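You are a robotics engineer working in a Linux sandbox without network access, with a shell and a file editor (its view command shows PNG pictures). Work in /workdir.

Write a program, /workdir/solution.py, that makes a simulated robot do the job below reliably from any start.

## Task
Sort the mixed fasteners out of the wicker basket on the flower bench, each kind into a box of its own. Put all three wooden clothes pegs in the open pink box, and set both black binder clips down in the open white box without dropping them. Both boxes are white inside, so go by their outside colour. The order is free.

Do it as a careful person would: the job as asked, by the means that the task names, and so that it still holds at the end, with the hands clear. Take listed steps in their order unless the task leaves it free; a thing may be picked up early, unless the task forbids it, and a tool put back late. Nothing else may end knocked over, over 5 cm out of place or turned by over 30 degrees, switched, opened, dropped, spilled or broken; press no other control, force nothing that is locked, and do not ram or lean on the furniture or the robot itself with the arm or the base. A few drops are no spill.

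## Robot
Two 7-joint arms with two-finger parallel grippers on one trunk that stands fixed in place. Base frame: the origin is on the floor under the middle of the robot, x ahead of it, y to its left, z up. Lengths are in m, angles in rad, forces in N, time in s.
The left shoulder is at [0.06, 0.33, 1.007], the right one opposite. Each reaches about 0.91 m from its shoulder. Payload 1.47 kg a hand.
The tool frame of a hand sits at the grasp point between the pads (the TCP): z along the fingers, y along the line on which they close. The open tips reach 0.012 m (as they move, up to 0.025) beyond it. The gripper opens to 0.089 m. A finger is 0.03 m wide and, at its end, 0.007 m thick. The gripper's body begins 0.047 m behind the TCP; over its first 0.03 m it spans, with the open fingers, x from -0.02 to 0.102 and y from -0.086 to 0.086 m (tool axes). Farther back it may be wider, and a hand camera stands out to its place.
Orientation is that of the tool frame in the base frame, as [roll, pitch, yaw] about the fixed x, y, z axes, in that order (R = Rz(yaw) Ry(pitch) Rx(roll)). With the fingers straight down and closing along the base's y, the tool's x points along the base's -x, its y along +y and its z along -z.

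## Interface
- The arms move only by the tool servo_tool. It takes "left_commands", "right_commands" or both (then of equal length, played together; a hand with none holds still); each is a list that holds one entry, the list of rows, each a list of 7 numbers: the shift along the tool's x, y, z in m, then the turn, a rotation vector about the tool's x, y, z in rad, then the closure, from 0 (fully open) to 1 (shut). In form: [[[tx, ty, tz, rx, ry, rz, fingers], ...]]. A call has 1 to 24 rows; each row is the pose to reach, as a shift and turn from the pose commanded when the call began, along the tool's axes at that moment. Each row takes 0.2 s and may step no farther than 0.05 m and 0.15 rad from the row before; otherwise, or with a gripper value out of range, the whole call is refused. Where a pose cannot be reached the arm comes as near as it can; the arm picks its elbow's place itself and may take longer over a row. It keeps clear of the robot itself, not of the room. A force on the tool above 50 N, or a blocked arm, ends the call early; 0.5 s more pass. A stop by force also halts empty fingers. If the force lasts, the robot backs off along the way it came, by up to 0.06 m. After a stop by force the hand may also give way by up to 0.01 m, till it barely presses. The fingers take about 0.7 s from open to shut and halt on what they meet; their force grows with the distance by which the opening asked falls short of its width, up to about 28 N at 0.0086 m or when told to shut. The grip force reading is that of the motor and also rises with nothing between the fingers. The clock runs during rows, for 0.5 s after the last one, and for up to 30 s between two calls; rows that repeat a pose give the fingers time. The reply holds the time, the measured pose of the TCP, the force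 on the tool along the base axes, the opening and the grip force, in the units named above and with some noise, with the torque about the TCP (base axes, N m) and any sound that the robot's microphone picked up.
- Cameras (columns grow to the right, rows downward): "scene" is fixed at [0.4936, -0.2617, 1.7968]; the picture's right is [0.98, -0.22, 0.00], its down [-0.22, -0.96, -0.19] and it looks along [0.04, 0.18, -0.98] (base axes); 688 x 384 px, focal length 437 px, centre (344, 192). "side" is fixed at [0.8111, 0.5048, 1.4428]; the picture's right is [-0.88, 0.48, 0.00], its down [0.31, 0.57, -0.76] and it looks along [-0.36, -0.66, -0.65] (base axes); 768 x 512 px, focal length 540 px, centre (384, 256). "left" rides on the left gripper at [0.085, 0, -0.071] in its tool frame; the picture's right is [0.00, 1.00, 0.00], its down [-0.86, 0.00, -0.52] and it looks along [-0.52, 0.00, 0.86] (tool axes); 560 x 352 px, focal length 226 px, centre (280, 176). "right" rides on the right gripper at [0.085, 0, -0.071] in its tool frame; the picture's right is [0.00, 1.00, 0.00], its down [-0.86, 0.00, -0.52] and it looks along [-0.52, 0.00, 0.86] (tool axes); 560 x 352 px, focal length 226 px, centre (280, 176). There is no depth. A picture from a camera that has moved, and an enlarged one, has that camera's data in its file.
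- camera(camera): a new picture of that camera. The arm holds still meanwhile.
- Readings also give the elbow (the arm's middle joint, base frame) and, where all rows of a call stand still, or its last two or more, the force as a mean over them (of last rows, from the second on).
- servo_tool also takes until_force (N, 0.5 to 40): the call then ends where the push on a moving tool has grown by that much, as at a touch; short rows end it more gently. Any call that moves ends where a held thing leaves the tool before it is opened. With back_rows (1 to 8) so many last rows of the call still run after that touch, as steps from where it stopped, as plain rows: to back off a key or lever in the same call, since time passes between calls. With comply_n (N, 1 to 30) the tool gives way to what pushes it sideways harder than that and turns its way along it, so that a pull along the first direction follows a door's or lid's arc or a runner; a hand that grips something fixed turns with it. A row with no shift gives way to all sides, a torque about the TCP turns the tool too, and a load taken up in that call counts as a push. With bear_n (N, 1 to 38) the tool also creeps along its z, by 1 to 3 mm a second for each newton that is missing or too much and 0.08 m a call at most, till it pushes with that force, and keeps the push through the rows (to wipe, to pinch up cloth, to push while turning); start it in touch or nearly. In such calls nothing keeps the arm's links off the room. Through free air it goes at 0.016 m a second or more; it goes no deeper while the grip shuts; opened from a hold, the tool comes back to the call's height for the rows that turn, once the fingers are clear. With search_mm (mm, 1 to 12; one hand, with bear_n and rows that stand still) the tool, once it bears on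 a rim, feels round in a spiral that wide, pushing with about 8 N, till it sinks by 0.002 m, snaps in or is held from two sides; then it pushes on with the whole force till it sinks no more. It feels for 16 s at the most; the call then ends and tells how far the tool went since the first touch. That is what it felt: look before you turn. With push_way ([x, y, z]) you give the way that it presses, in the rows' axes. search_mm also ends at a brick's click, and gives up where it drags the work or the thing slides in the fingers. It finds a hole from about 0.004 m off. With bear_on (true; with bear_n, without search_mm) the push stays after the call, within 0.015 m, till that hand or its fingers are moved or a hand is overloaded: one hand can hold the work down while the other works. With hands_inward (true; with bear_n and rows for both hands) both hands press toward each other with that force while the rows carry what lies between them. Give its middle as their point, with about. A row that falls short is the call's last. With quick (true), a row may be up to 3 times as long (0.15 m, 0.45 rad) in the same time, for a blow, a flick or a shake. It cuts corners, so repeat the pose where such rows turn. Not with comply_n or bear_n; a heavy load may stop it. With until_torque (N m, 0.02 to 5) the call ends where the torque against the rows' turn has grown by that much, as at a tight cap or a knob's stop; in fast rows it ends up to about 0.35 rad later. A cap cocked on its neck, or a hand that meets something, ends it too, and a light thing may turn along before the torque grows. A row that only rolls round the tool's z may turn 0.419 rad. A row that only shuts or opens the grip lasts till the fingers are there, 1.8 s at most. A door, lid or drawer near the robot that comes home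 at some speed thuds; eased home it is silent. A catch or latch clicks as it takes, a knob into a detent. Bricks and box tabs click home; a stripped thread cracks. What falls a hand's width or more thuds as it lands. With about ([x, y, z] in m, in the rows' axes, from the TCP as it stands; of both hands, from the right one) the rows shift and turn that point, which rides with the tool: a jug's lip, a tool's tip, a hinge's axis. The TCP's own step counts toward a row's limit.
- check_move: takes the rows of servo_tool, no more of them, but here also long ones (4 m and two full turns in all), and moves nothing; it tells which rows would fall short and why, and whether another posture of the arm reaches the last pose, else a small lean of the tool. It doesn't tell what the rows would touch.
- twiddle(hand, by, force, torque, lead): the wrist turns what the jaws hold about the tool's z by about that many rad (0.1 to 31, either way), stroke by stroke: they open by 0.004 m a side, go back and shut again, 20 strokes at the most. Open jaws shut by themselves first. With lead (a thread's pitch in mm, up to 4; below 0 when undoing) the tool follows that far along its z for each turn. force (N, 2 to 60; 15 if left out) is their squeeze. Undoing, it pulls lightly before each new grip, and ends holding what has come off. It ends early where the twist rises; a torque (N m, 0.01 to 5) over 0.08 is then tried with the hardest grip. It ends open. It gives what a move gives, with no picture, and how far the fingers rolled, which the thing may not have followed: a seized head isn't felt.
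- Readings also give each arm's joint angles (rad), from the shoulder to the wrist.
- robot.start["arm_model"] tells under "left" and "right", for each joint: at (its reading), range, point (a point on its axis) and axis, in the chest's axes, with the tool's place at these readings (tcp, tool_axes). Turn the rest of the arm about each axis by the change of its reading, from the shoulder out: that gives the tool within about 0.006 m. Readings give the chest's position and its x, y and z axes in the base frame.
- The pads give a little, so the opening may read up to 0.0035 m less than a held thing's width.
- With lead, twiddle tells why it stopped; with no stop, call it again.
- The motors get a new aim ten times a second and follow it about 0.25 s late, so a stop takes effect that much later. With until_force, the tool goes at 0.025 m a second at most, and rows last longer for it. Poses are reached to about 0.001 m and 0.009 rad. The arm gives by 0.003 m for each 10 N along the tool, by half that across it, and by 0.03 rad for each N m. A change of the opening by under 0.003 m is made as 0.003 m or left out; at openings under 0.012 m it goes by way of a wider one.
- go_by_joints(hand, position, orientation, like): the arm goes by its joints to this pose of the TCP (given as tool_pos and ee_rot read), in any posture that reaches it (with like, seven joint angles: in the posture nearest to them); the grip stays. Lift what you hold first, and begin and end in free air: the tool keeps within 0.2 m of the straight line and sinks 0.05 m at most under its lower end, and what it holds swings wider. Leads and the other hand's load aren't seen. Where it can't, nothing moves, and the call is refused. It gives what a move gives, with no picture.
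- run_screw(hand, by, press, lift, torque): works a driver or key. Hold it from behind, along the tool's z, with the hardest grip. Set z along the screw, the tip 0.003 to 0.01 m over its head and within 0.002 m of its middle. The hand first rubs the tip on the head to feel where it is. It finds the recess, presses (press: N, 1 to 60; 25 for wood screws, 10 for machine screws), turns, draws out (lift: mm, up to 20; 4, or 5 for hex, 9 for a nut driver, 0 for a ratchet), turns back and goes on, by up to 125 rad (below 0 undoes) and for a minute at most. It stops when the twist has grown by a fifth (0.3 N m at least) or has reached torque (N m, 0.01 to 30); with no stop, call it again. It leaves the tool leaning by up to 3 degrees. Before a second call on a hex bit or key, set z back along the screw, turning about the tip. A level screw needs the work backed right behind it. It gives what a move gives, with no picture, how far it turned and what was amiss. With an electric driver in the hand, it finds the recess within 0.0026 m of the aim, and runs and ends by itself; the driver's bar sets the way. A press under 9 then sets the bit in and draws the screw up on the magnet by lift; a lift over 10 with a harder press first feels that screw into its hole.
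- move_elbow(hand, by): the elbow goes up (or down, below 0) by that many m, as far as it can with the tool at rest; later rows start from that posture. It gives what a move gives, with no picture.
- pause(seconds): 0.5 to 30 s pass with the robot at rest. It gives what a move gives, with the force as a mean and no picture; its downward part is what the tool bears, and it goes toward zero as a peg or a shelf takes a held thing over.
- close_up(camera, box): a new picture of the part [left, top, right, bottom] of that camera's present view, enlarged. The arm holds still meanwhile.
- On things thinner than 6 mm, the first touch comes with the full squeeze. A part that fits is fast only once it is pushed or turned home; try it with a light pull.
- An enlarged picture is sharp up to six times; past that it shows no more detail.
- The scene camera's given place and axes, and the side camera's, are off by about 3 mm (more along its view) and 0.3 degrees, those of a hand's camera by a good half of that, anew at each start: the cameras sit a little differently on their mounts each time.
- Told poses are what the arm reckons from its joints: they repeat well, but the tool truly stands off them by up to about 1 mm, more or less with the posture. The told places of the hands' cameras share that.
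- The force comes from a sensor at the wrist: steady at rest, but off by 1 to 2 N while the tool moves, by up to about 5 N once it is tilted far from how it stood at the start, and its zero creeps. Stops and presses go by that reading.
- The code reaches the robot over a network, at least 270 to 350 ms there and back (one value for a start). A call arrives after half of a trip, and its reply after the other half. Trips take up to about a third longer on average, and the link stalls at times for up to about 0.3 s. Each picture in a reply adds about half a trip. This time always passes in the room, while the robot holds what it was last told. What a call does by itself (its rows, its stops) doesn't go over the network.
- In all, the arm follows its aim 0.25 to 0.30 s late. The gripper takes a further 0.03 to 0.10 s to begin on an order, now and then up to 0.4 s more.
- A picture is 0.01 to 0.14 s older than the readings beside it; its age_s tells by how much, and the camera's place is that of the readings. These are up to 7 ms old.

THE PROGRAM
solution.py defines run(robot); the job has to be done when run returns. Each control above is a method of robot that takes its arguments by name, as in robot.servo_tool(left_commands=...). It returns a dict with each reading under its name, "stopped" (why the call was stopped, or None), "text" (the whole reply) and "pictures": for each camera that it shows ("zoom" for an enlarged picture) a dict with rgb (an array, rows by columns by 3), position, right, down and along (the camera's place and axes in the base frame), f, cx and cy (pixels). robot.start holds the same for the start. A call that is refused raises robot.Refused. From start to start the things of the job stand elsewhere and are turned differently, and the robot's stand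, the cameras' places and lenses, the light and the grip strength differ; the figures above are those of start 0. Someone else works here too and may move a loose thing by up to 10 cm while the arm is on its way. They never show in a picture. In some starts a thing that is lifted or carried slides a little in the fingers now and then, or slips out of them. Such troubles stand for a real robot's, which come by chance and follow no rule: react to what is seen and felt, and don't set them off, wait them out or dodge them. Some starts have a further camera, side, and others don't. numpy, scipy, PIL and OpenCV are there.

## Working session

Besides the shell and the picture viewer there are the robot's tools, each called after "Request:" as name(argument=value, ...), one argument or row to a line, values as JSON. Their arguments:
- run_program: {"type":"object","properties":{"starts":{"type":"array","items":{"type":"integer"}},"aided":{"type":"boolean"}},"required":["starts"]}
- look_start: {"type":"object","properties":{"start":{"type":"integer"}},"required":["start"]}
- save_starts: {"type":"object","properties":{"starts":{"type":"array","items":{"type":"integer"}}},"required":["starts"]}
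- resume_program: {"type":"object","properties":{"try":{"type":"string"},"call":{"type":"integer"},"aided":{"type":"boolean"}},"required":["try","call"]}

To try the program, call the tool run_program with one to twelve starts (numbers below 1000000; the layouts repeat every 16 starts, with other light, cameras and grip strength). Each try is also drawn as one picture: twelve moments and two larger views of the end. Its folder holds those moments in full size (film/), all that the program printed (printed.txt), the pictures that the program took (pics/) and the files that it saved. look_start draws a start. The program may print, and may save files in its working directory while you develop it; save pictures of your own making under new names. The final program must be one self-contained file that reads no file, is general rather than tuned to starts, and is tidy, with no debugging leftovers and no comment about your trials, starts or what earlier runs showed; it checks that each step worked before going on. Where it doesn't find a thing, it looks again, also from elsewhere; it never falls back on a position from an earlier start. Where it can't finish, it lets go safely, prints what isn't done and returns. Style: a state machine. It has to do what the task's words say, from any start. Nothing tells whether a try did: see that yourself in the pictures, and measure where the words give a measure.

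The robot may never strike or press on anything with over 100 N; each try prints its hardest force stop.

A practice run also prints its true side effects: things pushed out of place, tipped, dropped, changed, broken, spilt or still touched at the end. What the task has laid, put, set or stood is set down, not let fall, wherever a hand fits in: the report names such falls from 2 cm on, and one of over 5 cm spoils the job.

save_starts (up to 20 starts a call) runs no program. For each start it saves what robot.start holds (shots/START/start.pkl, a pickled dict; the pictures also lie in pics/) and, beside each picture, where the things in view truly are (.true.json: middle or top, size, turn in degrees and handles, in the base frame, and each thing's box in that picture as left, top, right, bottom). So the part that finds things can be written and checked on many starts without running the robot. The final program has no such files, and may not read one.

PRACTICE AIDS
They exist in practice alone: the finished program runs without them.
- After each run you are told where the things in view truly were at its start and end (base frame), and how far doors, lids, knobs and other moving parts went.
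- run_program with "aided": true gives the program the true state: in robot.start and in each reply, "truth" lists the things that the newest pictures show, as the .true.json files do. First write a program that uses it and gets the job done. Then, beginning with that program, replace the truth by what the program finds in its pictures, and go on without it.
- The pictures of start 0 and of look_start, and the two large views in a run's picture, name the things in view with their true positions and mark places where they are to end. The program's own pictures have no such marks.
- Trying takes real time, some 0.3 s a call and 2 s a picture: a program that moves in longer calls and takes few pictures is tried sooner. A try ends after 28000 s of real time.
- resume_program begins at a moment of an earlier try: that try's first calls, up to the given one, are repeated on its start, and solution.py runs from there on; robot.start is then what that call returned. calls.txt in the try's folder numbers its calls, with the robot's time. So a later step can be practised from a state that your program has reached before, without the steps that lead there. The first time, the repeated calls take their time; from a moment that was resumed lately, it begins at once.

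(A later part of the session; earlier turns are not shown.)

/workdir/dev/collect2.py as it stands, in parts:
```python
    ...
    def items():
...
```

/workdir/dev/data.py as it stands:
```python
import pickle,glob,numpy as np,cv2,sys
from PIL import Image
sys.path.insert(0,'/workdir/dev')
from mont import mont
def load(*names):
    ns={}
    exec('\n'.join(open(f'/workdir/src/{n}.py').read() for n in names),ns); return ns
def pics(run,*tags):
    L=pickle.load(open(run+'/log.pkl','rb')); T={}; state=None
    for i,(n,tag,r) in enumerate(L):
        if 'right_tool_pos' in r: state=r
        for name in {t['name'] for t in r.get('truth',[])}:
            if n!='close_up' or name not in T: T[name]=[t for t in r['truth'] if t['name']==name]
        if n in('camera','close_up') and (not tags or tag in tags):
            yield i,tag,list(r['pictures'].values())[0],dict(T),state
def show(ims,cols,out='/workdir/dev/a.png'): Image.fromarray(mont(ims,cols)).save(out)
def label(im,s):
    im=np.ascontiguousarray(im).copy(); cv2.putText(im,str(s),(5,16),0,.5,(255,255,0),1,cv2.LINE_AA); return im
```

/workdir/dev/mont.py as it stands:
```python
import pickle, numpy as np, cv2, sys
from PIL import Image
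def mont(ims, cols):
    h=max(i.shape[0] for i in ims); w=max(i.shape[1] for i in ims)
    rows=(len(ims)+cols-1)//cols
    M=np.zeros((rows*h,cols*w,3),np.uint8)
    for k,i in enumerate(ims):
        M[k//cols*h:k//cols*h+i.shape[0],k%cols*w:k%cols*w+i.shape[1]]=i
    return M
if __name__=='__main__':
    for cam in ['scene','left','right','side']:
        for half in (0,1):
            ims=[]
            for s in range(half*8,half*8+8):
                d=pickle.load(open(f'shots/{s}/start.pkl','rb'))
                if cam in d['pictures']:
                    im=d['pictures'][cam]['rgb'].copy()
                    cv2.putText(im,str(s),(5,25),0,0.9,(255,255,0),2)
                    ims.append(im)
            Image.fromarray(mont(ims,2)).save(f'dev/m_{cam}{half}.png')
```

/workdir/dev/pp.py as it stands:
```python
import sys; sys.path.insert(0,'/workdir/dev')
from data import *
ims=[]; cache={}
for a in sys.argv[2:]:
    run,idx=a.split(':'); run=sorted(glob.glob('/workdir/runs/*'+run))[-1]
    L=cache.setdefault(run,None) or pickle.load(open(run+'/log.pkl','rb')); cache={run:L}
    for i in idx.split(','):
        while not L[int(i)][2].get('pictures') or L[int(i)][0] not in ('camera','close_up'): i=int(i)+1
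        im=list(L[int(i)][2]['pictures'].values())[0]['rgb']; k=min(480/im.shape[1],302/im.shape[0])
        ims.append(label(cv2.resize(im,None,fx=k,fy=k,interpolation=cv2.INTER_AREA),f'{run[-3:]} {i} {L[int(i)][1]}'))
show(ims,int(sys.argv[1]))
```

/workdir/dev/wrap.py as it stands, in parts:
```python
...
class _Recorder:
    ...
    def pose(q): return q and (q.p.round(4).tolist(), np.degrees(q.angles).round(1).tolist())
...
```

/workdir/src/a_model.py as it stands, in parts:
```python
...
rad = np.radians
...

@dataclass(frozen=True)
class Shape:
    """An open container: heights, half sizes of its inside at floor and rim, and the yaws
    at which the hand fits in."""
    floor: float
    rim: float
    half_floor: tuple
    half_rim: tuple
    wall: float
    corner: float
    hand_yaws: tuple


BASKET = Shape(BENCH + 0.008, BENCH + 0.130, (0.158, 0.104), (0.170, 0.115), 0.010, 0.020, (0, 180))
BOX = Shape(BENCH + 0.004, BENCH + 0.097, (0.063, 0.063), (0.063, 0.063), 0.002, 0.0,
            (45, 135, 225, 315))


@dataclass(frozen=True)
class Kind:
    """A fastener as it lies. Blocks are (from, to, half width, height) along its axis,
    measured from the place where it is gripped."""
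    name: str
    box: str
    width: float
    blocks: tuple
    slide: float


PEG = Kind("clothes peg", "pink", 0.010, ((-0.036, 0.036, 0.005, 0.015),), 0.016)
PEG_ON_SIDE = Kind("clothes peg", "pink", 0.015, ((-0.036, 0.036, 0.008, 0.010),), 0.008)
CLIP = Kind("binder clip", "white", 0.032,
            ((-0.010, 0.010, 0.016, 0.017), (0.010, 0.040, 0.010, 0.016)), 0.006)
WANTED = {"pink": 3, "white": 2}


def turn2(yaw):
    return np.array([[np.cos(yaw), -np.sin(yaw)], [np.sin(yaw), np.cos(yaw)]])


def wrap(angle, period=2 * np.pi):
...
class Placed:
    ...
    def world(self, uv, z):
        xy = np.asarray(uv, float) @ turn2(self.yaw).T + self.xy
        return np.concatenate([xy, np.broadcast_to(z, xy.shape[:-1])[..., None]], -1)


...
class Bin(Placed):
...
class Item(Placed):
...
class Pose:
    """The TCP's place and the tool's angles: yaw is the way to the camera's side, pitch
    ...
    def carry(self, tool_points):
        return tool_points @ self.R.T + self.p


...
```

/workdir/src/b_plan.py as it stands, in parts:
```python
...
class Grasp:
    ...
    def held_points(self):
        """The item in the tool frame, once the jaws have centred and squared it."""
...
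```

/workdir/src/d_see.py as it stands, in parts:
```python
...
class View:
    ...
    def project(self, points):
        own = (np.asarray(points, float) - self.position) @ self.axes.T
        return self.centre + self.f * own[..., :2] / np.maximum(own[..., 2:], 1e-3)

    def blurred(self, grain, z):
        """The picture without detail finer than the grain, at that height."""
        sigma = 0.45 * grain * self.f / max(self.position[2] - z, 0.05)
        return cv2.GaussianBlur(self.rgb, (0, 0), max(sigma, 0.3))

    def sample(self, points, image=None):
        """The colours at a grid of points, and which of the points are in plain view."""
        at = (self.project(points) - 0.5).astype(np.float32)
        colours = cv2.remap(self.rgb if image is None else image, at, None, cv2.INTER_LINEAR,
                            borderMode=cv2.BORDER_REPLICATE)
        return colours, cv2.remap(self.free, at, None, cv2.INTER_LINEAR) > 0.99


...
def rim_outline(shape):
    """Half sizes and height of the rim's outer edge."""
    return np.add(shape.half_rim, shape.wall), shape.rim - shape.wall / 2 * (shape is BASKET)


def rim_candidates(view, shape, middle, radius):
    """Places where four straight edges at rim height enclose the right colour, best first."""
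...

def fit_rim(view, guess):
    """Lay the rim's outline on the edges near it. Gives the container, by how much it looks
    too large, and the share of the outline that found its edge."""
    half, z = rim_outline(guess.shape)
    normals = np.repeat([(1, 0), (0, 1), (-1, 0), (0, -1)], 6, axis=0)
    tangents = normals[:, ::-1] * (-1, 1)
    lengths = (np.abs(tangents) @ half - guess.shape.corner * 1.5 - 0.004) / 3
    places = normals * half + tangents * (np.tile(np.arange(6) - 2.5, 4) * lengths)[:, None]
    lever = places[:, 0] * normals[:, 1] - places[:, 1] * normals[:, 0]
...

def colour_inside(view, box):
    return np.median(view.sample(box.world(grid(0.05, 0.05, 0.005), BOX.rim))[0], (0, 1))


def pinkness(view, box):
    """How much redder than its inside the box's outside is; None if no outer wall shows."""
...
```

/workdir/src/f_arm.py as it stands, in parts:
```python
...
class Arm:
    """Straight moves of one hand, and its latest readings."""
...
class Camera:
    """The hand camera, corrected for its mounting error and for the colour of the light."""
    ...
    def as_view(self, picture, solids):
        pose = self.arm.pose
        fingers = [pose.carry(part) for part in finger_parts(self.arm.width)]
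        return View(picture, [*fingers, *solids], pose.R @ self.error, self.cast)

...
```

View /workdir/dev/a.png

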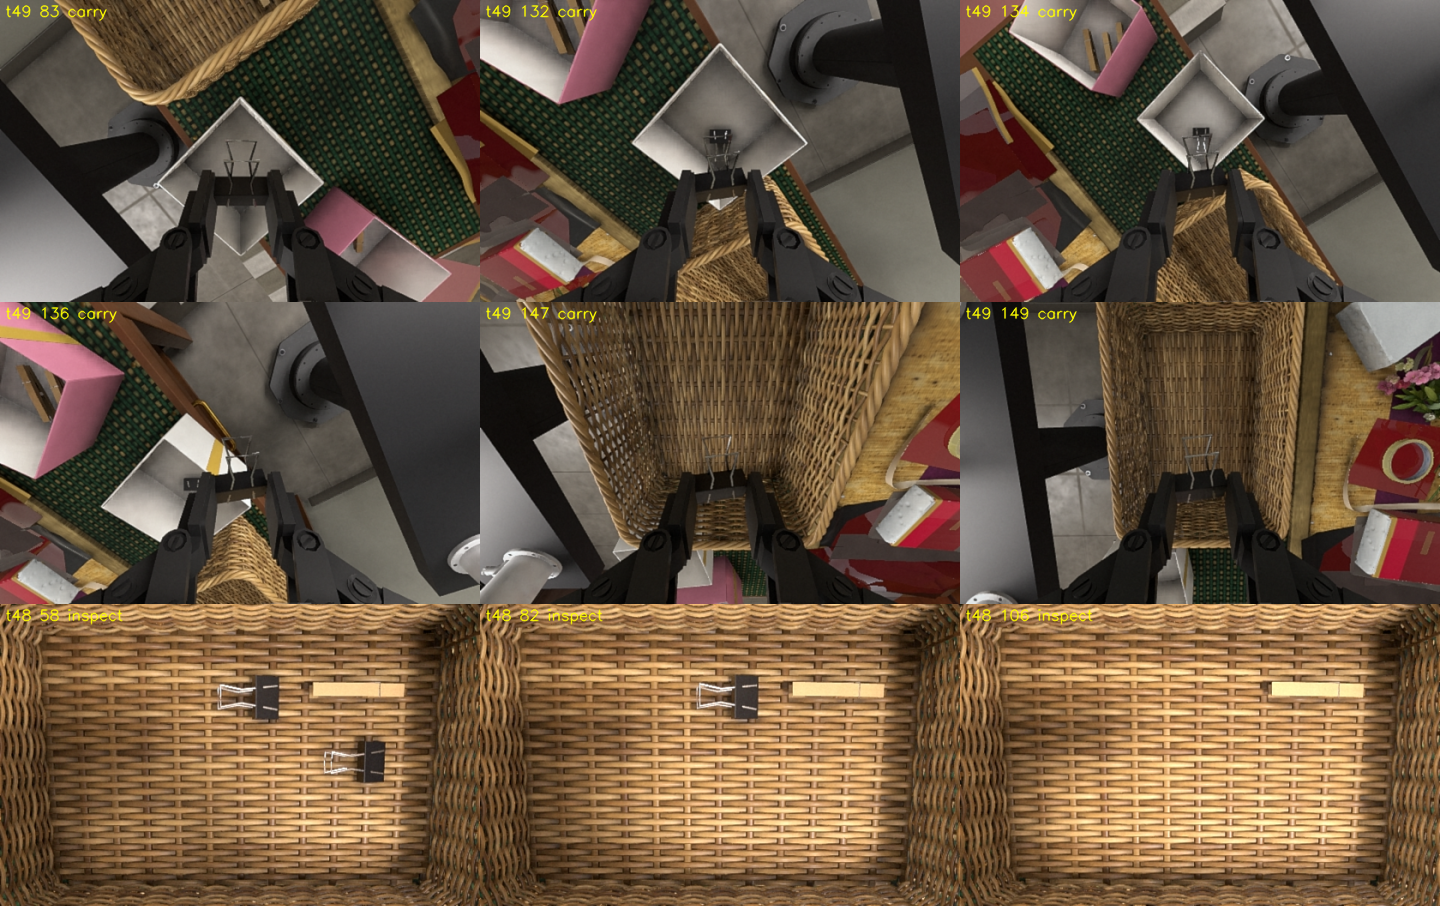

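```bash
cd /workdir; cat > dev/un.py <<'E'
"""Helpers for unaided runs: rebuild views from a log."""
import sys,glob,pickle,time,types
sys.path.insert(0,'/workdir/dev')
from data import load,show,label,np,cv2
globals().update(load('a_model','b_plan','d_see','e_items','f_arm'))
class Run:
    def __init__(s,name):
        s.path=sorted(glob.glob('/workdir/runs/*'+name))[-1]; s.name=s.path.split('/')[-1]
        s.L=pickle.load(open(s.path+'/log.pkl','rb')); s.N=pickle.load(open(s.path+'/notes.pkl','rb'))
        cal=[n for n in s.N if n['state']=='calibrate'][-1]; s.error,s.cast=np.array(cal['error']),np.array(cal['cast'])
        s.bins={k:Bin(np.array(v[0]),rad(v[1]),BASKET if k=='basket' else BOX) for k,v in next(n for n in s.N if n['state']=='carry')['bins'].items()}
    def arm(s,i):
        while 'right_tool_pos' not in s.L[i][2]: i-=1
        return Arm(types.SimpleNamespace(start=s.L[i][2]),'right')
    def note(s,i): return next(n for n in s.N if n['first']<=i<=n['last'])
    def view(s,i,solids=()):
        c=Camera(s.arm(i)); c.error,c.cast=s.error,s.cast
        return c.as_view(list(s.L[i][2]['pictures'].values())[0],solids)
    def held(s,i):
        n=s.note(i); it=n['item']; k={'C':CLIP,'P':PEG,'V':PEG_ON_SIDE}[it[1]]
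        item=Item(np.array(it[2]),rad(it[3]),k,BASKET.floor,'basket'); g=Grasp(item,Pose(np.array(n['plan'][0]),*rad(n['plan'][1])),n['plan'][2])
        return s.arm(i).pose.carry(g.held_points())
    def calls(s,name,*tags): return [i for i,(n,t,r) in enumerate(s.L) if n==name and (not tags or t in tags)]
E
cat > dev/t_refit.py <<'E'
from un import *
for name in sys.argv[1:]:
    R=Run(name)
    for i in R.calls('camera','carry'):
        n=R.note(i); dest='white' if n['item'][1]=='C' else 'pink'
        b=R.bins[dest]; v=R.view(i,[R.held(i)])
        c=rim_candidates(v,b.shape,b.xy,.125); f,ex,sh=fit_rim(v,b)
        print(R.name,i,dest,'direct',((f.xy-b.xy)*1e3).round(1),round(np.degrees(f.yaw-b.yaw),1),round(ex*1e3,1),round(sh,2),'|',[(round(s,2),round(float(np.linalg.norm(g.xy-b.xy)),3),round(fit_rim(v,g)[2],2)) for s,g in c[:3]])
E
cd dev; python3 t_refit.py 014_start49 013_start50 014_start48 014_start51; python3 - <<'E'
from un import *
R=Run('014_start48')
for i in (58,82,106):
    raw=R.L[i][2]['pictures']['zoom']['rgb']; v=R.view(i)
    at=v.project(np.array([[.635,y,.762] for y in (-.015,0,.01,.03)])).astype(int)
    print(i,raw[at[:,1],at[:,0]].tolist(),R.cast.round(3))
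E
```

```text
014_start49 24 pink direct [-0.4  1.5] -0.1 -0.5 0.75 | [(0.21, 0.002, 0.75), (0.11, 0.125, 0.46)]
014_start49 26 pink direct [0. 0.] 0.1 0.1 0.83 | [(0.46, 0.004, 0.83), (0.09, 0.11, 0.42)]
014_start49 59 pink direct [1.1 0.3] 0.1 -0.4 0.71 | [(0.18, 0.004, 0.71), (0.1, 0.115, 0.25)]
014_start49 61 pink direct [-0.1  0.3] -0.0 0.1 0.83 | [(0.45, 0.004, 0.83), (0.1, 0.11, 0.54)]
014_start49 83 white direct [0.6 1. ] -0.1 -0.2 0.67 | [(0.08, 0.004, 0.67)]
014_start49 85 white direct [-0.4 -0.1] -0.0 0.4 0.71 | [(0.31, 0.004, 0.71), (0.07, 0.113, 0.21)]
014_start49 107 pink direct [0.4 0.9] 0.0 -0.4 0.71 | [(0.17, 0.109, 0.5), (0.11, 0.003, 0.71), (0.05, 0.123, 0.38)]
014_start49 109 pink direct [-0.2  0.2] -0.1 0.1 0.83 | [(0.37, 0.004, 0.83), (0.1, 0.11, 0.46)]
014_start49 132 white direct [-0.6 -0.9] 0.0 -0.2 0.67 | [(0.19, 0.006, 0.67), (0.06, 0.125, 0.33)]
014_start49 134 white direct [-0.2 -0.3] -0.1 0.4 0.75 | [(0.31, 0.11, 0.5), (0.16, 0.006, 0.75)]
014_start49 136 white direct [-2.9 -0.2] -0.1 0.4 0.46 | [(0.08, 0.004, 0.46)]
014_start49 138 white direct [-2.   0.1] -0.1 0.8 0.46 | [(0.1, 0.013, 0.29), (0.05, 0.122, 0.21)]
014_start49 140 white direct [-3.4 -1.7] -0.2 0.5 0.33 | [(0.05, 0.004, 0.33)]
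014_start49 142 white direct [-0.  0.] -0.4 0.5 0.33 | []
014_start49 144 white direct [-0.1  0.7] 0.0 -0.0 0.12 | []
014_start49 147 white direct [1.5 3.7] -0.3 0.0 0.38 | []
014_start49 149 white direct [1.8 0.3] -0.5 0.0 0.12 | []
014_start49 151 white direct [1.6 1.8] 0.2 -0.0 0.33 | [(0.04, 0.124, 0.42)]
014_start49 170 white direct [-4.9 -1. ] 0.9 -0.5 0.25 | []
014_start49 172 white direct [ 0.1 -0.3] -0.3 0.4 0.33 | []
014_start49 174 white direct [-0.2  1. ] 0.0 0.0 0.12 | []
014_start49 177 white direct [1.4 0.5] -0.4 0.0 0.08 | []
014_start49 179 white direct [1.8 0.3] -0.2 -0.0 0.12 | []
014_start49 181 white direct [1.  2.5] 0.2 0.6 0.33 | [(0.05, 0.124, 0.29)]
013_start50 22 pink direct [-0.  0.] 0.0 -0.2 0.71 | [(0.3, 0.004, 0.71), (0.07, 0.111, 0.54)]
013_start50 44 pink direct [ 0.8 -1. ] -0.1 -0.2 0.71 | [(0.27, 0.004, 0.71), (0.07, 0.11, 0.33)]
013_start50 66 white direct [1.8 0.7] -0.1 -0.1 0.67 | [(0.09, 0.004, 0.67)]
013_start50 68 white direct [ 1.  -0.5] -0.0 0.2 0.71 | [(0.3, 0.004, 0.71), (0.11, 0.12, 0.38)]
013_start50 90 pink direct [ 0.9 -0.2] -0.0 -0.1 0.71 | [(0.19, 0.006, 0.71), (0.12, 0.11, 0.33)]
013_start50 92 pink direct [-0.3 -0.9] -0.1 0.2 0.83 | [(0.42, 0.004, 0.83), (0.14, 0.123, 0.54)]
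013_start50 133 white direct [ 0.6 -0.8] -0.0 -0.1 0.62 | [(0.15, 0.006, 0.62), (0.08, 0.123, 0.38), (0.06, 0.12, 0.42)]
013_start50 135 white direct [ 1.2 -0.3] -0.1 0.3 0.75 | [(0.35, 0.113, 0.54), (0.3, 0.003, 0.75), (0.05, 0.116, 0.33)]
014_start48 24 pink direct [0. 0.] 0.0 -0.2 0.75 | [(0.3, 0.004, 0.75)]
014_start48 46 pink direct [ 1.3 -0.3] -0.0 -0.3 0.71 | [(0.22, 0.006, 0.71), (0.06, 0.117, 0.46)]
014_start48 68 white direct [0.1 0.8] 0.0 -0.1 0.67 | [(0.11, 0.004, 0.67), (0.09, 0.124, 0.46)]
014_start48 70 white direct [-0.7  0.2] 0.0 0.4 0.75 | [(0.32, 0.003, 0.75), (0.11, 0.125, 0.58), (0.04, 0.118, 0.21)]
014_start48 92 white direct [-1.8  0.1] -0.0 -0.0 0.67 | [(0.2, 0.006, 0.67), (0.05, 0.12, 0.38)]
014_start48 94 white direct [-0.4  0.2] 0.0 0.5 0.75 | [(0.29, 0.004, 0.75), (0.1, 0.123, 0.54), (0.05, 0.123, 0.5)]
014_start48 179 pink direct [0.8 0.2] -0.0 -0.2 0.71 | [(0.21, 0.006, 0.71), (0.07, 0.111, 0.33)]
014_start48 181 pink direct [ 0.5 -0.8] -0.1 0.1 0.83 | [(0.46, 0.004, 0.83), (0.07, 0.121, 0.5)]
014_start51 22 pink direct [-0.   0.1] -0.0 -0.3 0.67 | [(0.23, 0.003, 0.67), (0.05, 0.111, 0.25)]
014_start51 44 pink direct [-1.7  4.2] -0.2 -0.4 0.71 | [(0.25, 0.005, 0.71), (0.1, 0.124, 0.5), (0.08, 0.118, 0.25)]
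014_start51 66 white direct [ 0.1 -1.4] -0.1 -0.2 0.62 | [(0.09, 0.002, 0.62), (0.06, 0.119, 0.29)]
014_start51 68 white direct [-0.4 -1.8] -0.1 0.3 0.75 | [(0.29, 0.002, 0.75), (0.04, 0.124, 0.54)]
014_start51 90 pink direct [-1.3  3.3] -0.1 -0.3 0.67 | [(0.18, 0.005, 0.67), (0.07, 0.115, 0.25), (0.05, 0.123, 0.29)]
014_start51 92 pink direct [-2.   3.3] -0.1 0.2 0.75 | [(0.42, 0.005, 0.75), (0.19, 0.124, 0.5), (0.06, 0.119, 0.25)]
014_start51 115 white direct [-1.1 -2.2] -0.0 -0.1 0.67 | [(0.19, 0.007, 0.67), (0.05, 0.122, 0.58)]
014_start51 117 white direct [-0.8 -2.6] -0.1 0.5 0.75 | [(0.27, 0.006, 0.75), (0.1, 0.118, 0.38), (0.07, 0.124, 0.67)]
58 [[252, 204, 143], [254, 213, 151], [252, 211, 153], [253, 221, 157]] [1.083 0.988 0.928]
82 [[251, 214, 149], [255, 222, 157], [253, 221, 159], [255, 229, 165]] [1.083 0.988 0.928]
106 [[255, 235, 166], [251, 234, 167], [253, 242, 174], [255, 247, 180]] [1.083 0.988 0.928]
```

```bash
cd /workdir; python3 - <<'E'
p='src/d_see.py'; s=open(p).read()
old=s[s.index('def fit_rim'):s.index('def colour_inside')]
new='''@dataclass
class RimFit:
    """A container as fitted, by how much it looks too large, and on each of its four sides
    how many of six stretches are in view and how many of these show the rim."""
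    bin: Bin
    excess: float
    seen: np.ndarray
    met: np.ndarray

    @property
    def good(self):
        return (self.met.sum() >= max(11, 0.75 * self.seen.sum())
                and np.all(self.met >= (self.seen - 1) / 2)
                and min(self.met[::2].sum(), self.met[1::2].sum()) >= 3)


def fit_rim(view, guess):
    """Lay the rim's outline on the edges near it."""
    shape = guess.shape
    half, z = rim_outline(shape)
    normals = np.repeat([(1, 0), (0, 1), (-1, 0), (0, -1)], 6, axis=0)
    tangents = normals[:, ::-1] * (-1, 1)
    lengths = (np.abs(tangents) @ half - shape.corner * 1.5 - 0.004) / 3
    places = normals * half + tangents * (np.tile(np.arange(6) - 2.5, 4) * lengths)[:, None]
    lever = places[:, 0] * normals[:, 1] - places[:, 1] * normals[:, 0]
    design = np.column_stack([normals, lever, np.ones(24)])
    image, fit, excess = view.blurred(shape.wall / 5, z), guess, 0.0

    def strip(k, across):
        along = np.linspace(-0.5, 0.5, 25)[:, None, None] * lengths[k] * tangents[k]
        return view.sample(fit.world(places[k] + along + across[:, None] * normals[k], z), image)

    for span in (0.009, 0.005, 0.003):
        offsets, weights, seen = np.zeros(24), np.zeros(24), np.zeros(24, bool)
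        across = excess + np.arange(-span, span + 1e-6, 0.00025)
        for k in range(24):
            rgb, in_view = strip(k, across)
            if in_view.all():
                profile = np.sqrt(rgb).mean(0)
                slope = ndimage.gaussian_filter1d(profile, 2, axis=0, order=1, mode="nearest")
                edge = np.linalg.norm(np.minimum(slope, 0), axis=-1)
                edge *= 1 - 0.5 * ((across - excess) / span) ** 2
                offsets[k], weights[k] = across[edge.argmax()], min(edge.max() / 0.15, 1)
                seen[k] = True
        step = optimize.least_squares(
            lambda x: np.append(weights * (design @ x - offsets), x * (0.05, 0.05, 0.005, 0.3)),
            np.zeros(4), loss="cauchy", f_scale=span / 6, x_scale=0.001).x
        fit, excess = Bin(fit.world(step[:2], z)[:2], fit.yaw + step[2], shape), step[3]
    colour = tan_coloured if shape is BASKET else whitish
    within = np.array([colour(strip(k, excess - np.linspace(0.002, 0.008, 7))[0]).mean()
                       for k in range(24)])
    met = ((np.abs(design @ step - offsets) < 0.0008 + shape.wall / 8) & (weights > 0.3)
           & (within > 0.5))
    return RimFit(fit, excess, seen.reshape(4, 6).sum(1), met.reshape(4, 6).sum(1))


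'''
s=s.replace(old,new); open(p,'w').write(s)
E
cat > dev/t_refit.py <<'E'
from un import *
from multiprocessing import Pool
cv2.setNumThreads(1)
def one(name):
    R=Run(name); out=[]; rng=np.random.default_rng(0)
    for i in R.calls('camera','carry','check','inspect','count','calibrate'):
        n=R.note(i); tag=R.L[i][1]; v=R.view(i,[R.held(i)] if tag=='carry' else [])
        at=R.arm(i).pose.p[:2]*.5+v.position[:2]*.5
        dest=min(R.bins,key=lambda k:np.linalg.norm(R.bins[k].xy-at)); b=R.bins[dest]
        if np.linalg.norm(b.xy-at)>.09: continue
        f=fit_rim(v,b); false=[]
        for _ in range(12):
            a=rng.uniform(0,6.3) if rng.random()<.5 else b.yaw+rng.integers(4)*np.pi/2
            g=fit_rim(v,Bin(b.xy+rng.uniform(.012,.13)*np.array([np.cos(a),np.sin(a)]),b.yaw+rng.normal(0,.1)*(rng.random()<.5),b.shape))
            if np.linalg.norm(g.bin.xy-f.bin.xy)>.004: false.append((g.good,g.met.tolist(),g.seen.tolist(),((g.bin.xy-f.bin.xy)*1e3).round().tolist()))
        out.append((R.name,i,tag,dest,f.good,f.met.tolist(),f.seen.tolist(),false))
    return out
if __name__=='__main__':
    names=[p.split('/')[-1] for a in sys.argv[1:] for p in sorted(glob.glob('/workdir/runs/'+a+'*'))]
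    with Pool(2) as p: O=sum(p.map(one,names),[])
    print(len(O),'true rejected',sum(not o[4] for o in O))
    for o in [o for o in O if not o[4]][:25]: print(o[:7])
    for d in ('basket','box'):
        print(d,'ratio pct',np.percentile([sum(o[5])/sum(o[6]) for o in O if (o[3]=='basket')==(d=='basket')],[0,5,25,50]).round(2))
    F=[(o[:4],f) for o in O for f in o[7]]; print('false',len(F),'accepted',sum(f[1][0] for f in F))
    for f in sorted(F,key=lambda f:-f[1][0]-sum(f[1][1])/max(sum(f[1][2]),11))[:10]: print(f)
E
cd dev; time python3 t_refit.py 013 014
```

```text
220 true rejected 5
('014_start49', 147, 'carry', 'basket', np.False_, [0, 4, 1, 4], [0, 4, 1, 4])
('014_start49', 149, 'carry', 'basket', np.False_, [0, 5, 2, 5], [0, 5, 2, 5])
('014_start49', 177, 'carry', 'basket', np.False_, [0, 4, 2, 4], [0, 4, 2, 4])
('014_start49', 179, 'carry', 'basket', np.False_, [0, 5, 2, 5], [0, 5, 2, 5])
('014_start49', 181, 'carry', 'basket', np.False_, [0, 6, 0, 6], [0, 6, 0, 6])
basket ratio pct [0.95 1.   1.   1.  ]
box ratio pct [1. 1. 1. 1.]
false 2623 accepted 81Traceback (most recent call last):
  File "/workdir/dev/t_refit.py", line 26, in <module>
    for f in sorted(F,key=lambda f:-f[1][0]-sum(f[1][1])/max(sum(f[1][2]),11))[:10]: print(f)
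             ~~~~~~^^^^^^^^^^^^^^^^^^^^^^^^^^^^^^^^^^^^^^^^^^^^^^^^^^^^^^^^^^^
  File "/workdir/dev/t_refit.py", line 26, in <lambda>
    for f in sorted(F,key=lambda f:-f[1][0]-sum(f[1][1])/max(sum(f[1][2]),11))[:10]: print(f)
                                   ^^^^^^^^
TypeError: The numpy boolean negative, the `-` operator, is not supported, use the `~` operator or the logical_not function instead.

real	0m33.434s
user	0m59.145s
sys	0m0.298s
```

```bash
cd /workdir/dev; sed -i 's/key=lambda f:-f\[1\]\[0\]-/key=lambda f:-int(f[1][0])-/; s/\[:10\]: print(f)/[:90:4]: print(f[0],f[1][1:])/' t_refit.py; python3 t_refit.py 013 014 | tail -24
```

```text
false 2623 accepted 81
('013_start50', 122, 'inspect', 'basket') ([5, 6, 5, 0], [5, 6, 5, 0], [59.0, -0.0])
('014_start52', 130, 'inspect', 'basket') ([5, 6, 5, 0], [5, 6, 5, 0], [58.0, 0.0])
('013_start50', 22, 'carry', 'pink') ([5, 0, 5, 5], [5, 0, 5, 6], [-16.0, 1.0])
('014_start49', 48, 'inspect', 'basket') ([5, 6, 4, 0], [5, 6, 5, 0], [77.0, 0.0])
('014_start53', 130, 'inspect', 'basket') ([5, 6, 4, 0], [5, 6, 5, 0], [77.0, -0.0])
('014_start49', 149, 'carry', 'basket') ([5, 4, 0, 4], [6, 4, 0, 4], [-0.0, -93.0])
('014_start51', 79, 'inspect', 'basket') ([3, 5, 3, 0], [3, 6, 3, 0], [120.0, 0.0])
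('014_start48', 13, 'inspect', 'basket') ([5, 5, 4, 0], [5, 6, 5, 0], [76.0, 0.0])
('014_start49', 72, 'inspect', 'basket') ([5, 4, 5, 0], [6, 4, 6, 0], [42.0, -0.0])
('014_start51', 128, 'inspect', 'basket') ([5, 4, 5, 0], [6, 4, 6, 0], [41.0, 0.0])
('014_start54', 15, 'inspect', 'basket') ([5, 5, 4, 0], [5, 6, 5, 0], [77.0, -0.0])
('014_start55', 13, 'inspect', 'basket') ([5, 5, 4, 0], [5, 6, 5, 0], [77.0, -0.0])
('014_start48', 81, 'inspect', 'basket') ([4, 5, 3, 0], [4, 6, 4, 0], [113.0, 0.0])
('014_start56', 83, 'inspect', 'basket') ([3, 6, 3, 0], [4, 6, 4, 0], [102.0, -0.0])
('014_start56', 107, 'inspect', 'basket') ([6, 4, 5, 0], [6, 6, 6, 0], [49.0, -0.0])
('013_start50', 11, 'inspect', 'basket') ([5, 4, 4, 0], [5, 6, 5, 0], [77.0, -0.0])
('014_start52', 11, 'inspect', 'basket') ([5, 4, 4, 0], [5, 6, 5, 0], [77.0, 0.0])
('014_start53', 35, 'inspect', 'basket') ([5, 4, 4, 0], [5, 6, 5, 0], [76.0, -0.0])
('014_start56', 59, 'inspect', 'basket') ([4, 5, 4, 0], [5, 6, 5, 0], [77.0, 0.0])
('013_start50', 92, 'carry', 'pink') ([6, 2, 3, 3], [6, 3, 3, 6], [-21.0, 1.0])
('014_start55', 129, 'inspect', 'basket') ([4, 4, 4, 0], [5, 6, 5, 0], [76.0, -0.0])
('014_start49', 181, 'carry', 'basket') ([0, 5, 0, 6], [0, 5, 0, 6], [35.0, 0.0])
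('014_start53', 117, 'carry', 'white') ([1, 0, 6, 6], [1, 2, 6, 6], [-3.0, 9.0])
```

```bash
cd /workdir; python3 - <<'E'
p='src/d_see.py'; s=open(p).read()
old=s[s.index('        return (self.met.sum() >= max(11'):s.index('def fit_rim')]
s=s.replace(old,'''        return (self.met.sum() >= max(12, 0.85 * self.seen.sum())
                and np.all(self.met >= np.maximum(self.seen / 2, 1)))


''')
open(p,'w').write(s)
E
cd dev; sed -i 's/\[:90:4\]/[:12]/' t_refit.py; sed -i "s/^    F=\[(o/    print('least seen',sorted((min(o[6]),o[2],o[3]) for o in O if o[4])[:40:4])\n    F=[(o/" t_refit.py; python3 t_refit.py 013 014 | tail -24
```

```text
('014_start52', 44, 'carry', 'pink', np.False_, [6, 5, 0, 5], [6, 5, 0, 5])
('014_start54', 26, 'carry', 'pink', np.False_, [6, 5, 0, 6], [6, 5, 0, 6])
('014_start54', 48, 'carry', 'pink', np.False_, [6, 0, 5, 6], [6, 0, 5, 6])
('014_start55', 24, 'carry', 'pink', np.False_, [5, 6, 5, 0], [5, 6, 5, 0])
('014_start55', 46, 'carry', 'pink', np.False_, [6, 6, 0, 5], [6, 6, 0, 5])
('014_start55', 116, 'carry', 'white', np.False_, [4, 0, 6, 6], [4, 0, 6, 6])
('014_start56', 46, 'carry', 'pink', np.False_, [6, 6, 5, 0], [6, 6, 5, 0])
('014_start56', 118, 'carry', 'white', np.False_, [4, 0, 6, 6], [4, 0, 6, 6])
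basket ratio pct [0.95 1.   1.   1.  ]
box ratio pct [1. 1. 1. 1.]
least seen [(1, 'carry', 'pink'), (1, 'carry', 'pink'), (2, 'carry', 'pink'), (2, 'carry', 'pink'), (2, 'carry', 'pink'), (2, 'carry', 'white'), (2, 'carry', 'white'), (2, 'carry', 'white'), (2, 'carry', 'white'), (3, 'carry', 'pink')]
false 2623 accepted 1
('014_start51', 115, 'carry', 'white') ([2, 1, 6, 6], [2, 1, 6, 6], [14.0, -0.0])
('013_start50', 122, 'inspect', 'basket') ([5, 6, 5, 0], [5, 6, 5, 0], [59.0, -0.0])
('014_start48', 192, 'inspect', 'basket') ([4, 6, 4, 0], [4, 6, 4, 0], [98.0, 0.0])
('014_start49', 149, 'carry', 'basket') ([0, 5, 2, 5], [0, 5, 2, 5], [-0.0, 20.0])
('014_start49', 179, 'carry', 'basket') ([0, 5, 1, 5], [0, 5, 1, 5], [22.0, 5.0])
('014_start49', 179, 'carry', 'basket') ([0, 5, 1, 5], [0, 5, 1, 5], [22.0, 5.0])
('014_start49', 181, 'carry', 'basket') ([0, 5, 0, 6], [0, 5, 0, 6], [35.0, 0.0])
('014_start52', 57, 'inspect', 'basket') ([5, 6, 5, 0], [5, 6, 5, 0], [57.0, 0.0])
('014_start52', 130, 'inspect', 'basket') ([5, 6, 5, 0], [5, 6, 5, 0], [58.0, 0.0])
('014_start56', 131, 'inspect', 'basket') ([5, 6, 5, 0], [5, 6, 5, 0], [60.0, -0.0])
('014_start56', 59, 'inspect', 'basket') ([6, 6, 5, 0], [6, 6, 6, 0], [59.0, -0.0])
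('014_start56', 107, 'inspect', 'basket') ([6, 6, 5, 0], [6, 6, 6, 0], [59.0, -0.0])
```

```bash
cd /workdir/dev; cat t_bins.py | head -40; cat > t_survey.py <<'E'
from un import *
names=[p.split('/')[-1] for a in sys.argv[1:] for p in sorted(glob.glob('/workdir/runs/'+a+'*'))]
for name in names:
    R=Run(name); R.error,R.cast=np.zeros(3),np.ones(3)
    for i in R.calls('camera','survey'):
        v=R.view(i); o=''
        for shape,n in ((BASKET,2),(BOX,3)):
            for sc,g in rim_candidates(v,shape,v.position[:2]+(.08,0),.42)[:n]:
                f=fit_rim(v,g); true=min(np.linalg.norm(b.xy-f.bin.xy) for b in R.bins.values() if b.shape is shape)<.008
                pk=pinkness(v,f.bin) if shape is BOX and true else None
                o+=f" {'T' if true else 'f'}{'G' if f.good else '-'}{sc:.2f}:{f.met.sum()}/{f.seen.sum()}"+(f"p{pk:.2f}" if pk is not None else '')
        print(name[-2:],i,o)
E
python3 t_survey.py 013 014
```

```text
import sys,time; sys.path.insert(0,'/workdir/dev')
from data import *
globals().update(load('a_model','b_plan','f_arm','d_see','e_items'))
def solids(s):
    class R: start=s
    a=Arm(R,'right'); return [a.pose.carry(p) for p in finger_parts(a.width)]
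def old_solids(s):
    class R: start=s
    a=Arm(R,'right'); pts=hand_points(a.width)[:-len(BODY)]; out=[]
    for sg in(1,-1):
        h=pts[pts[:,1]*sg>0]; f=finger_points(a.width); f=f[f[:,1]*sg>0]
        out+= [a.pose.carry(f), a.pose.carry(h[len(f):])]
    return out
def tb(T,name,shape): return [Bin(np.array(t['centre'][:2]),rad(t['yaw']),shape) for t in T[name]]
def err(b,ts):
    t=min(ts,key=lambda t:np.linalg.norm(t.xy-b.xy))
    return ((b.xy-t.xy)*1000).round(1), round(np.degrees(wrap(b.yaw-t.yaw,np.pi/2)),1)
if __name__=='__main__':
  for run in sorted(glob.glob('/workdir/runs/011_*')+glob.glob('/workdir/runs/010_*')):
    for i,tag,p,T,s in pics(run,'over'):
        v=View(p,solids(s)); t0=time.time()
        c=rim_candidates(v,BOX,np.array([.52,-.2]),.42); t1=time.time()
        print(run[-7:],'box',[round(s,2) for s,b in c[:4]],end=' ')
        for sc,b in c[:2]:
            f,e,q=fit_rim(v,b); k=pinkness(v,f); print(*err(f,tb(T,'gift box',BOX)),round(e*1e3,1),round(q,2),k if k is None else round(float(k),2),end=' | ')
        c=rim_candidates(v,BASKET,np.array([.52,0]),.4)
        f,e,q=fit_rim(v,c[0][1]); print('basket',[round(s,2) for s,b in c[:3]],*err(f,tb(T,'wicker basket',BASKET)),round(e*1e3,1),round(q,2),round(time.time()-t0,1))
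50 4  TG0.55:24/24 f-0.05:9/12 TG0.53:24/24p0.03 TG0.46:23/24p0.28 f-0.12:11/24
48 4  TG0.50:24/24 TG0.52:23/24p0.39 f-0.25:14/24 f-0.19:15/24
48 6  f-0.13:11/16 TG0.57:24/24p0.34 T-0.43:19/24p-0.03 f-0.24:13/24
49 4  TG0.56:24/24 f-0.05:8/12 TG0.72:24/24 TG0.60:24/24p0.42 f-0.16:12/24
49 6  f-0.20:10/21 TG0.78:24/24 TG0.38:20/20p0.04 f-0.27:15/24
51 4  TG0.50:24/24 T-0.73:15/24p0.01 TG0.47:21/24p0.31 f-0.27:15/17
52 4  TG0.51:24/24 f-0.05:8/12 TG0.53:21/24p0.38 TG0.48:22/22p-0.02 f-0.16:5/21
53 4  TG0.52:24/24 f-0.05:7/12 TG0.70:24/24 TG0.59:22/24p0.36 f-0.21:12/24
53 6  f-0.15:11/18 TG0.51:24/24p0.42 TG0.41:19/19p-0.00 f-0.23:18/24
54 4  TG0.51:21/21 f-0.04:9/14 TG0.82:24/24 TG0.49:23/24p0.35 f-0.28:12/24
54 6  f-0.16:13/24 TG0.81:24/24 TG0.32:19/19p0.02 f-0.28:10/24
54 8  TG0.64:22/22 TG0.59:20/20p0.16 f-0.14:3/15 f-0.13:8/20
55 4  TG0.56:24/24 f-0.05:6/12 TG0.75:24/24 TG0.58:24/24p0.42 f-0.13:4/21
55 6  f-0.24:17/24 TG0.71:23/24 TG0.62:22/24p0.00 f-0.32:16/24
56 4  TG0.51:21/21 TG0.79:24/24 TG0.71:24/24p0.40 f-0.27:11/24
56 6  f-0.17:10/18 TG0.78:24/24 TG0.63:24/24p-0.02 f-0.25:12/24
```

```bash
cd /workdir; python3 dev/pp.py 3 014_start54:4,6,8 014_start51:4 014_start48:4,6
```

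```text
(no output)
```

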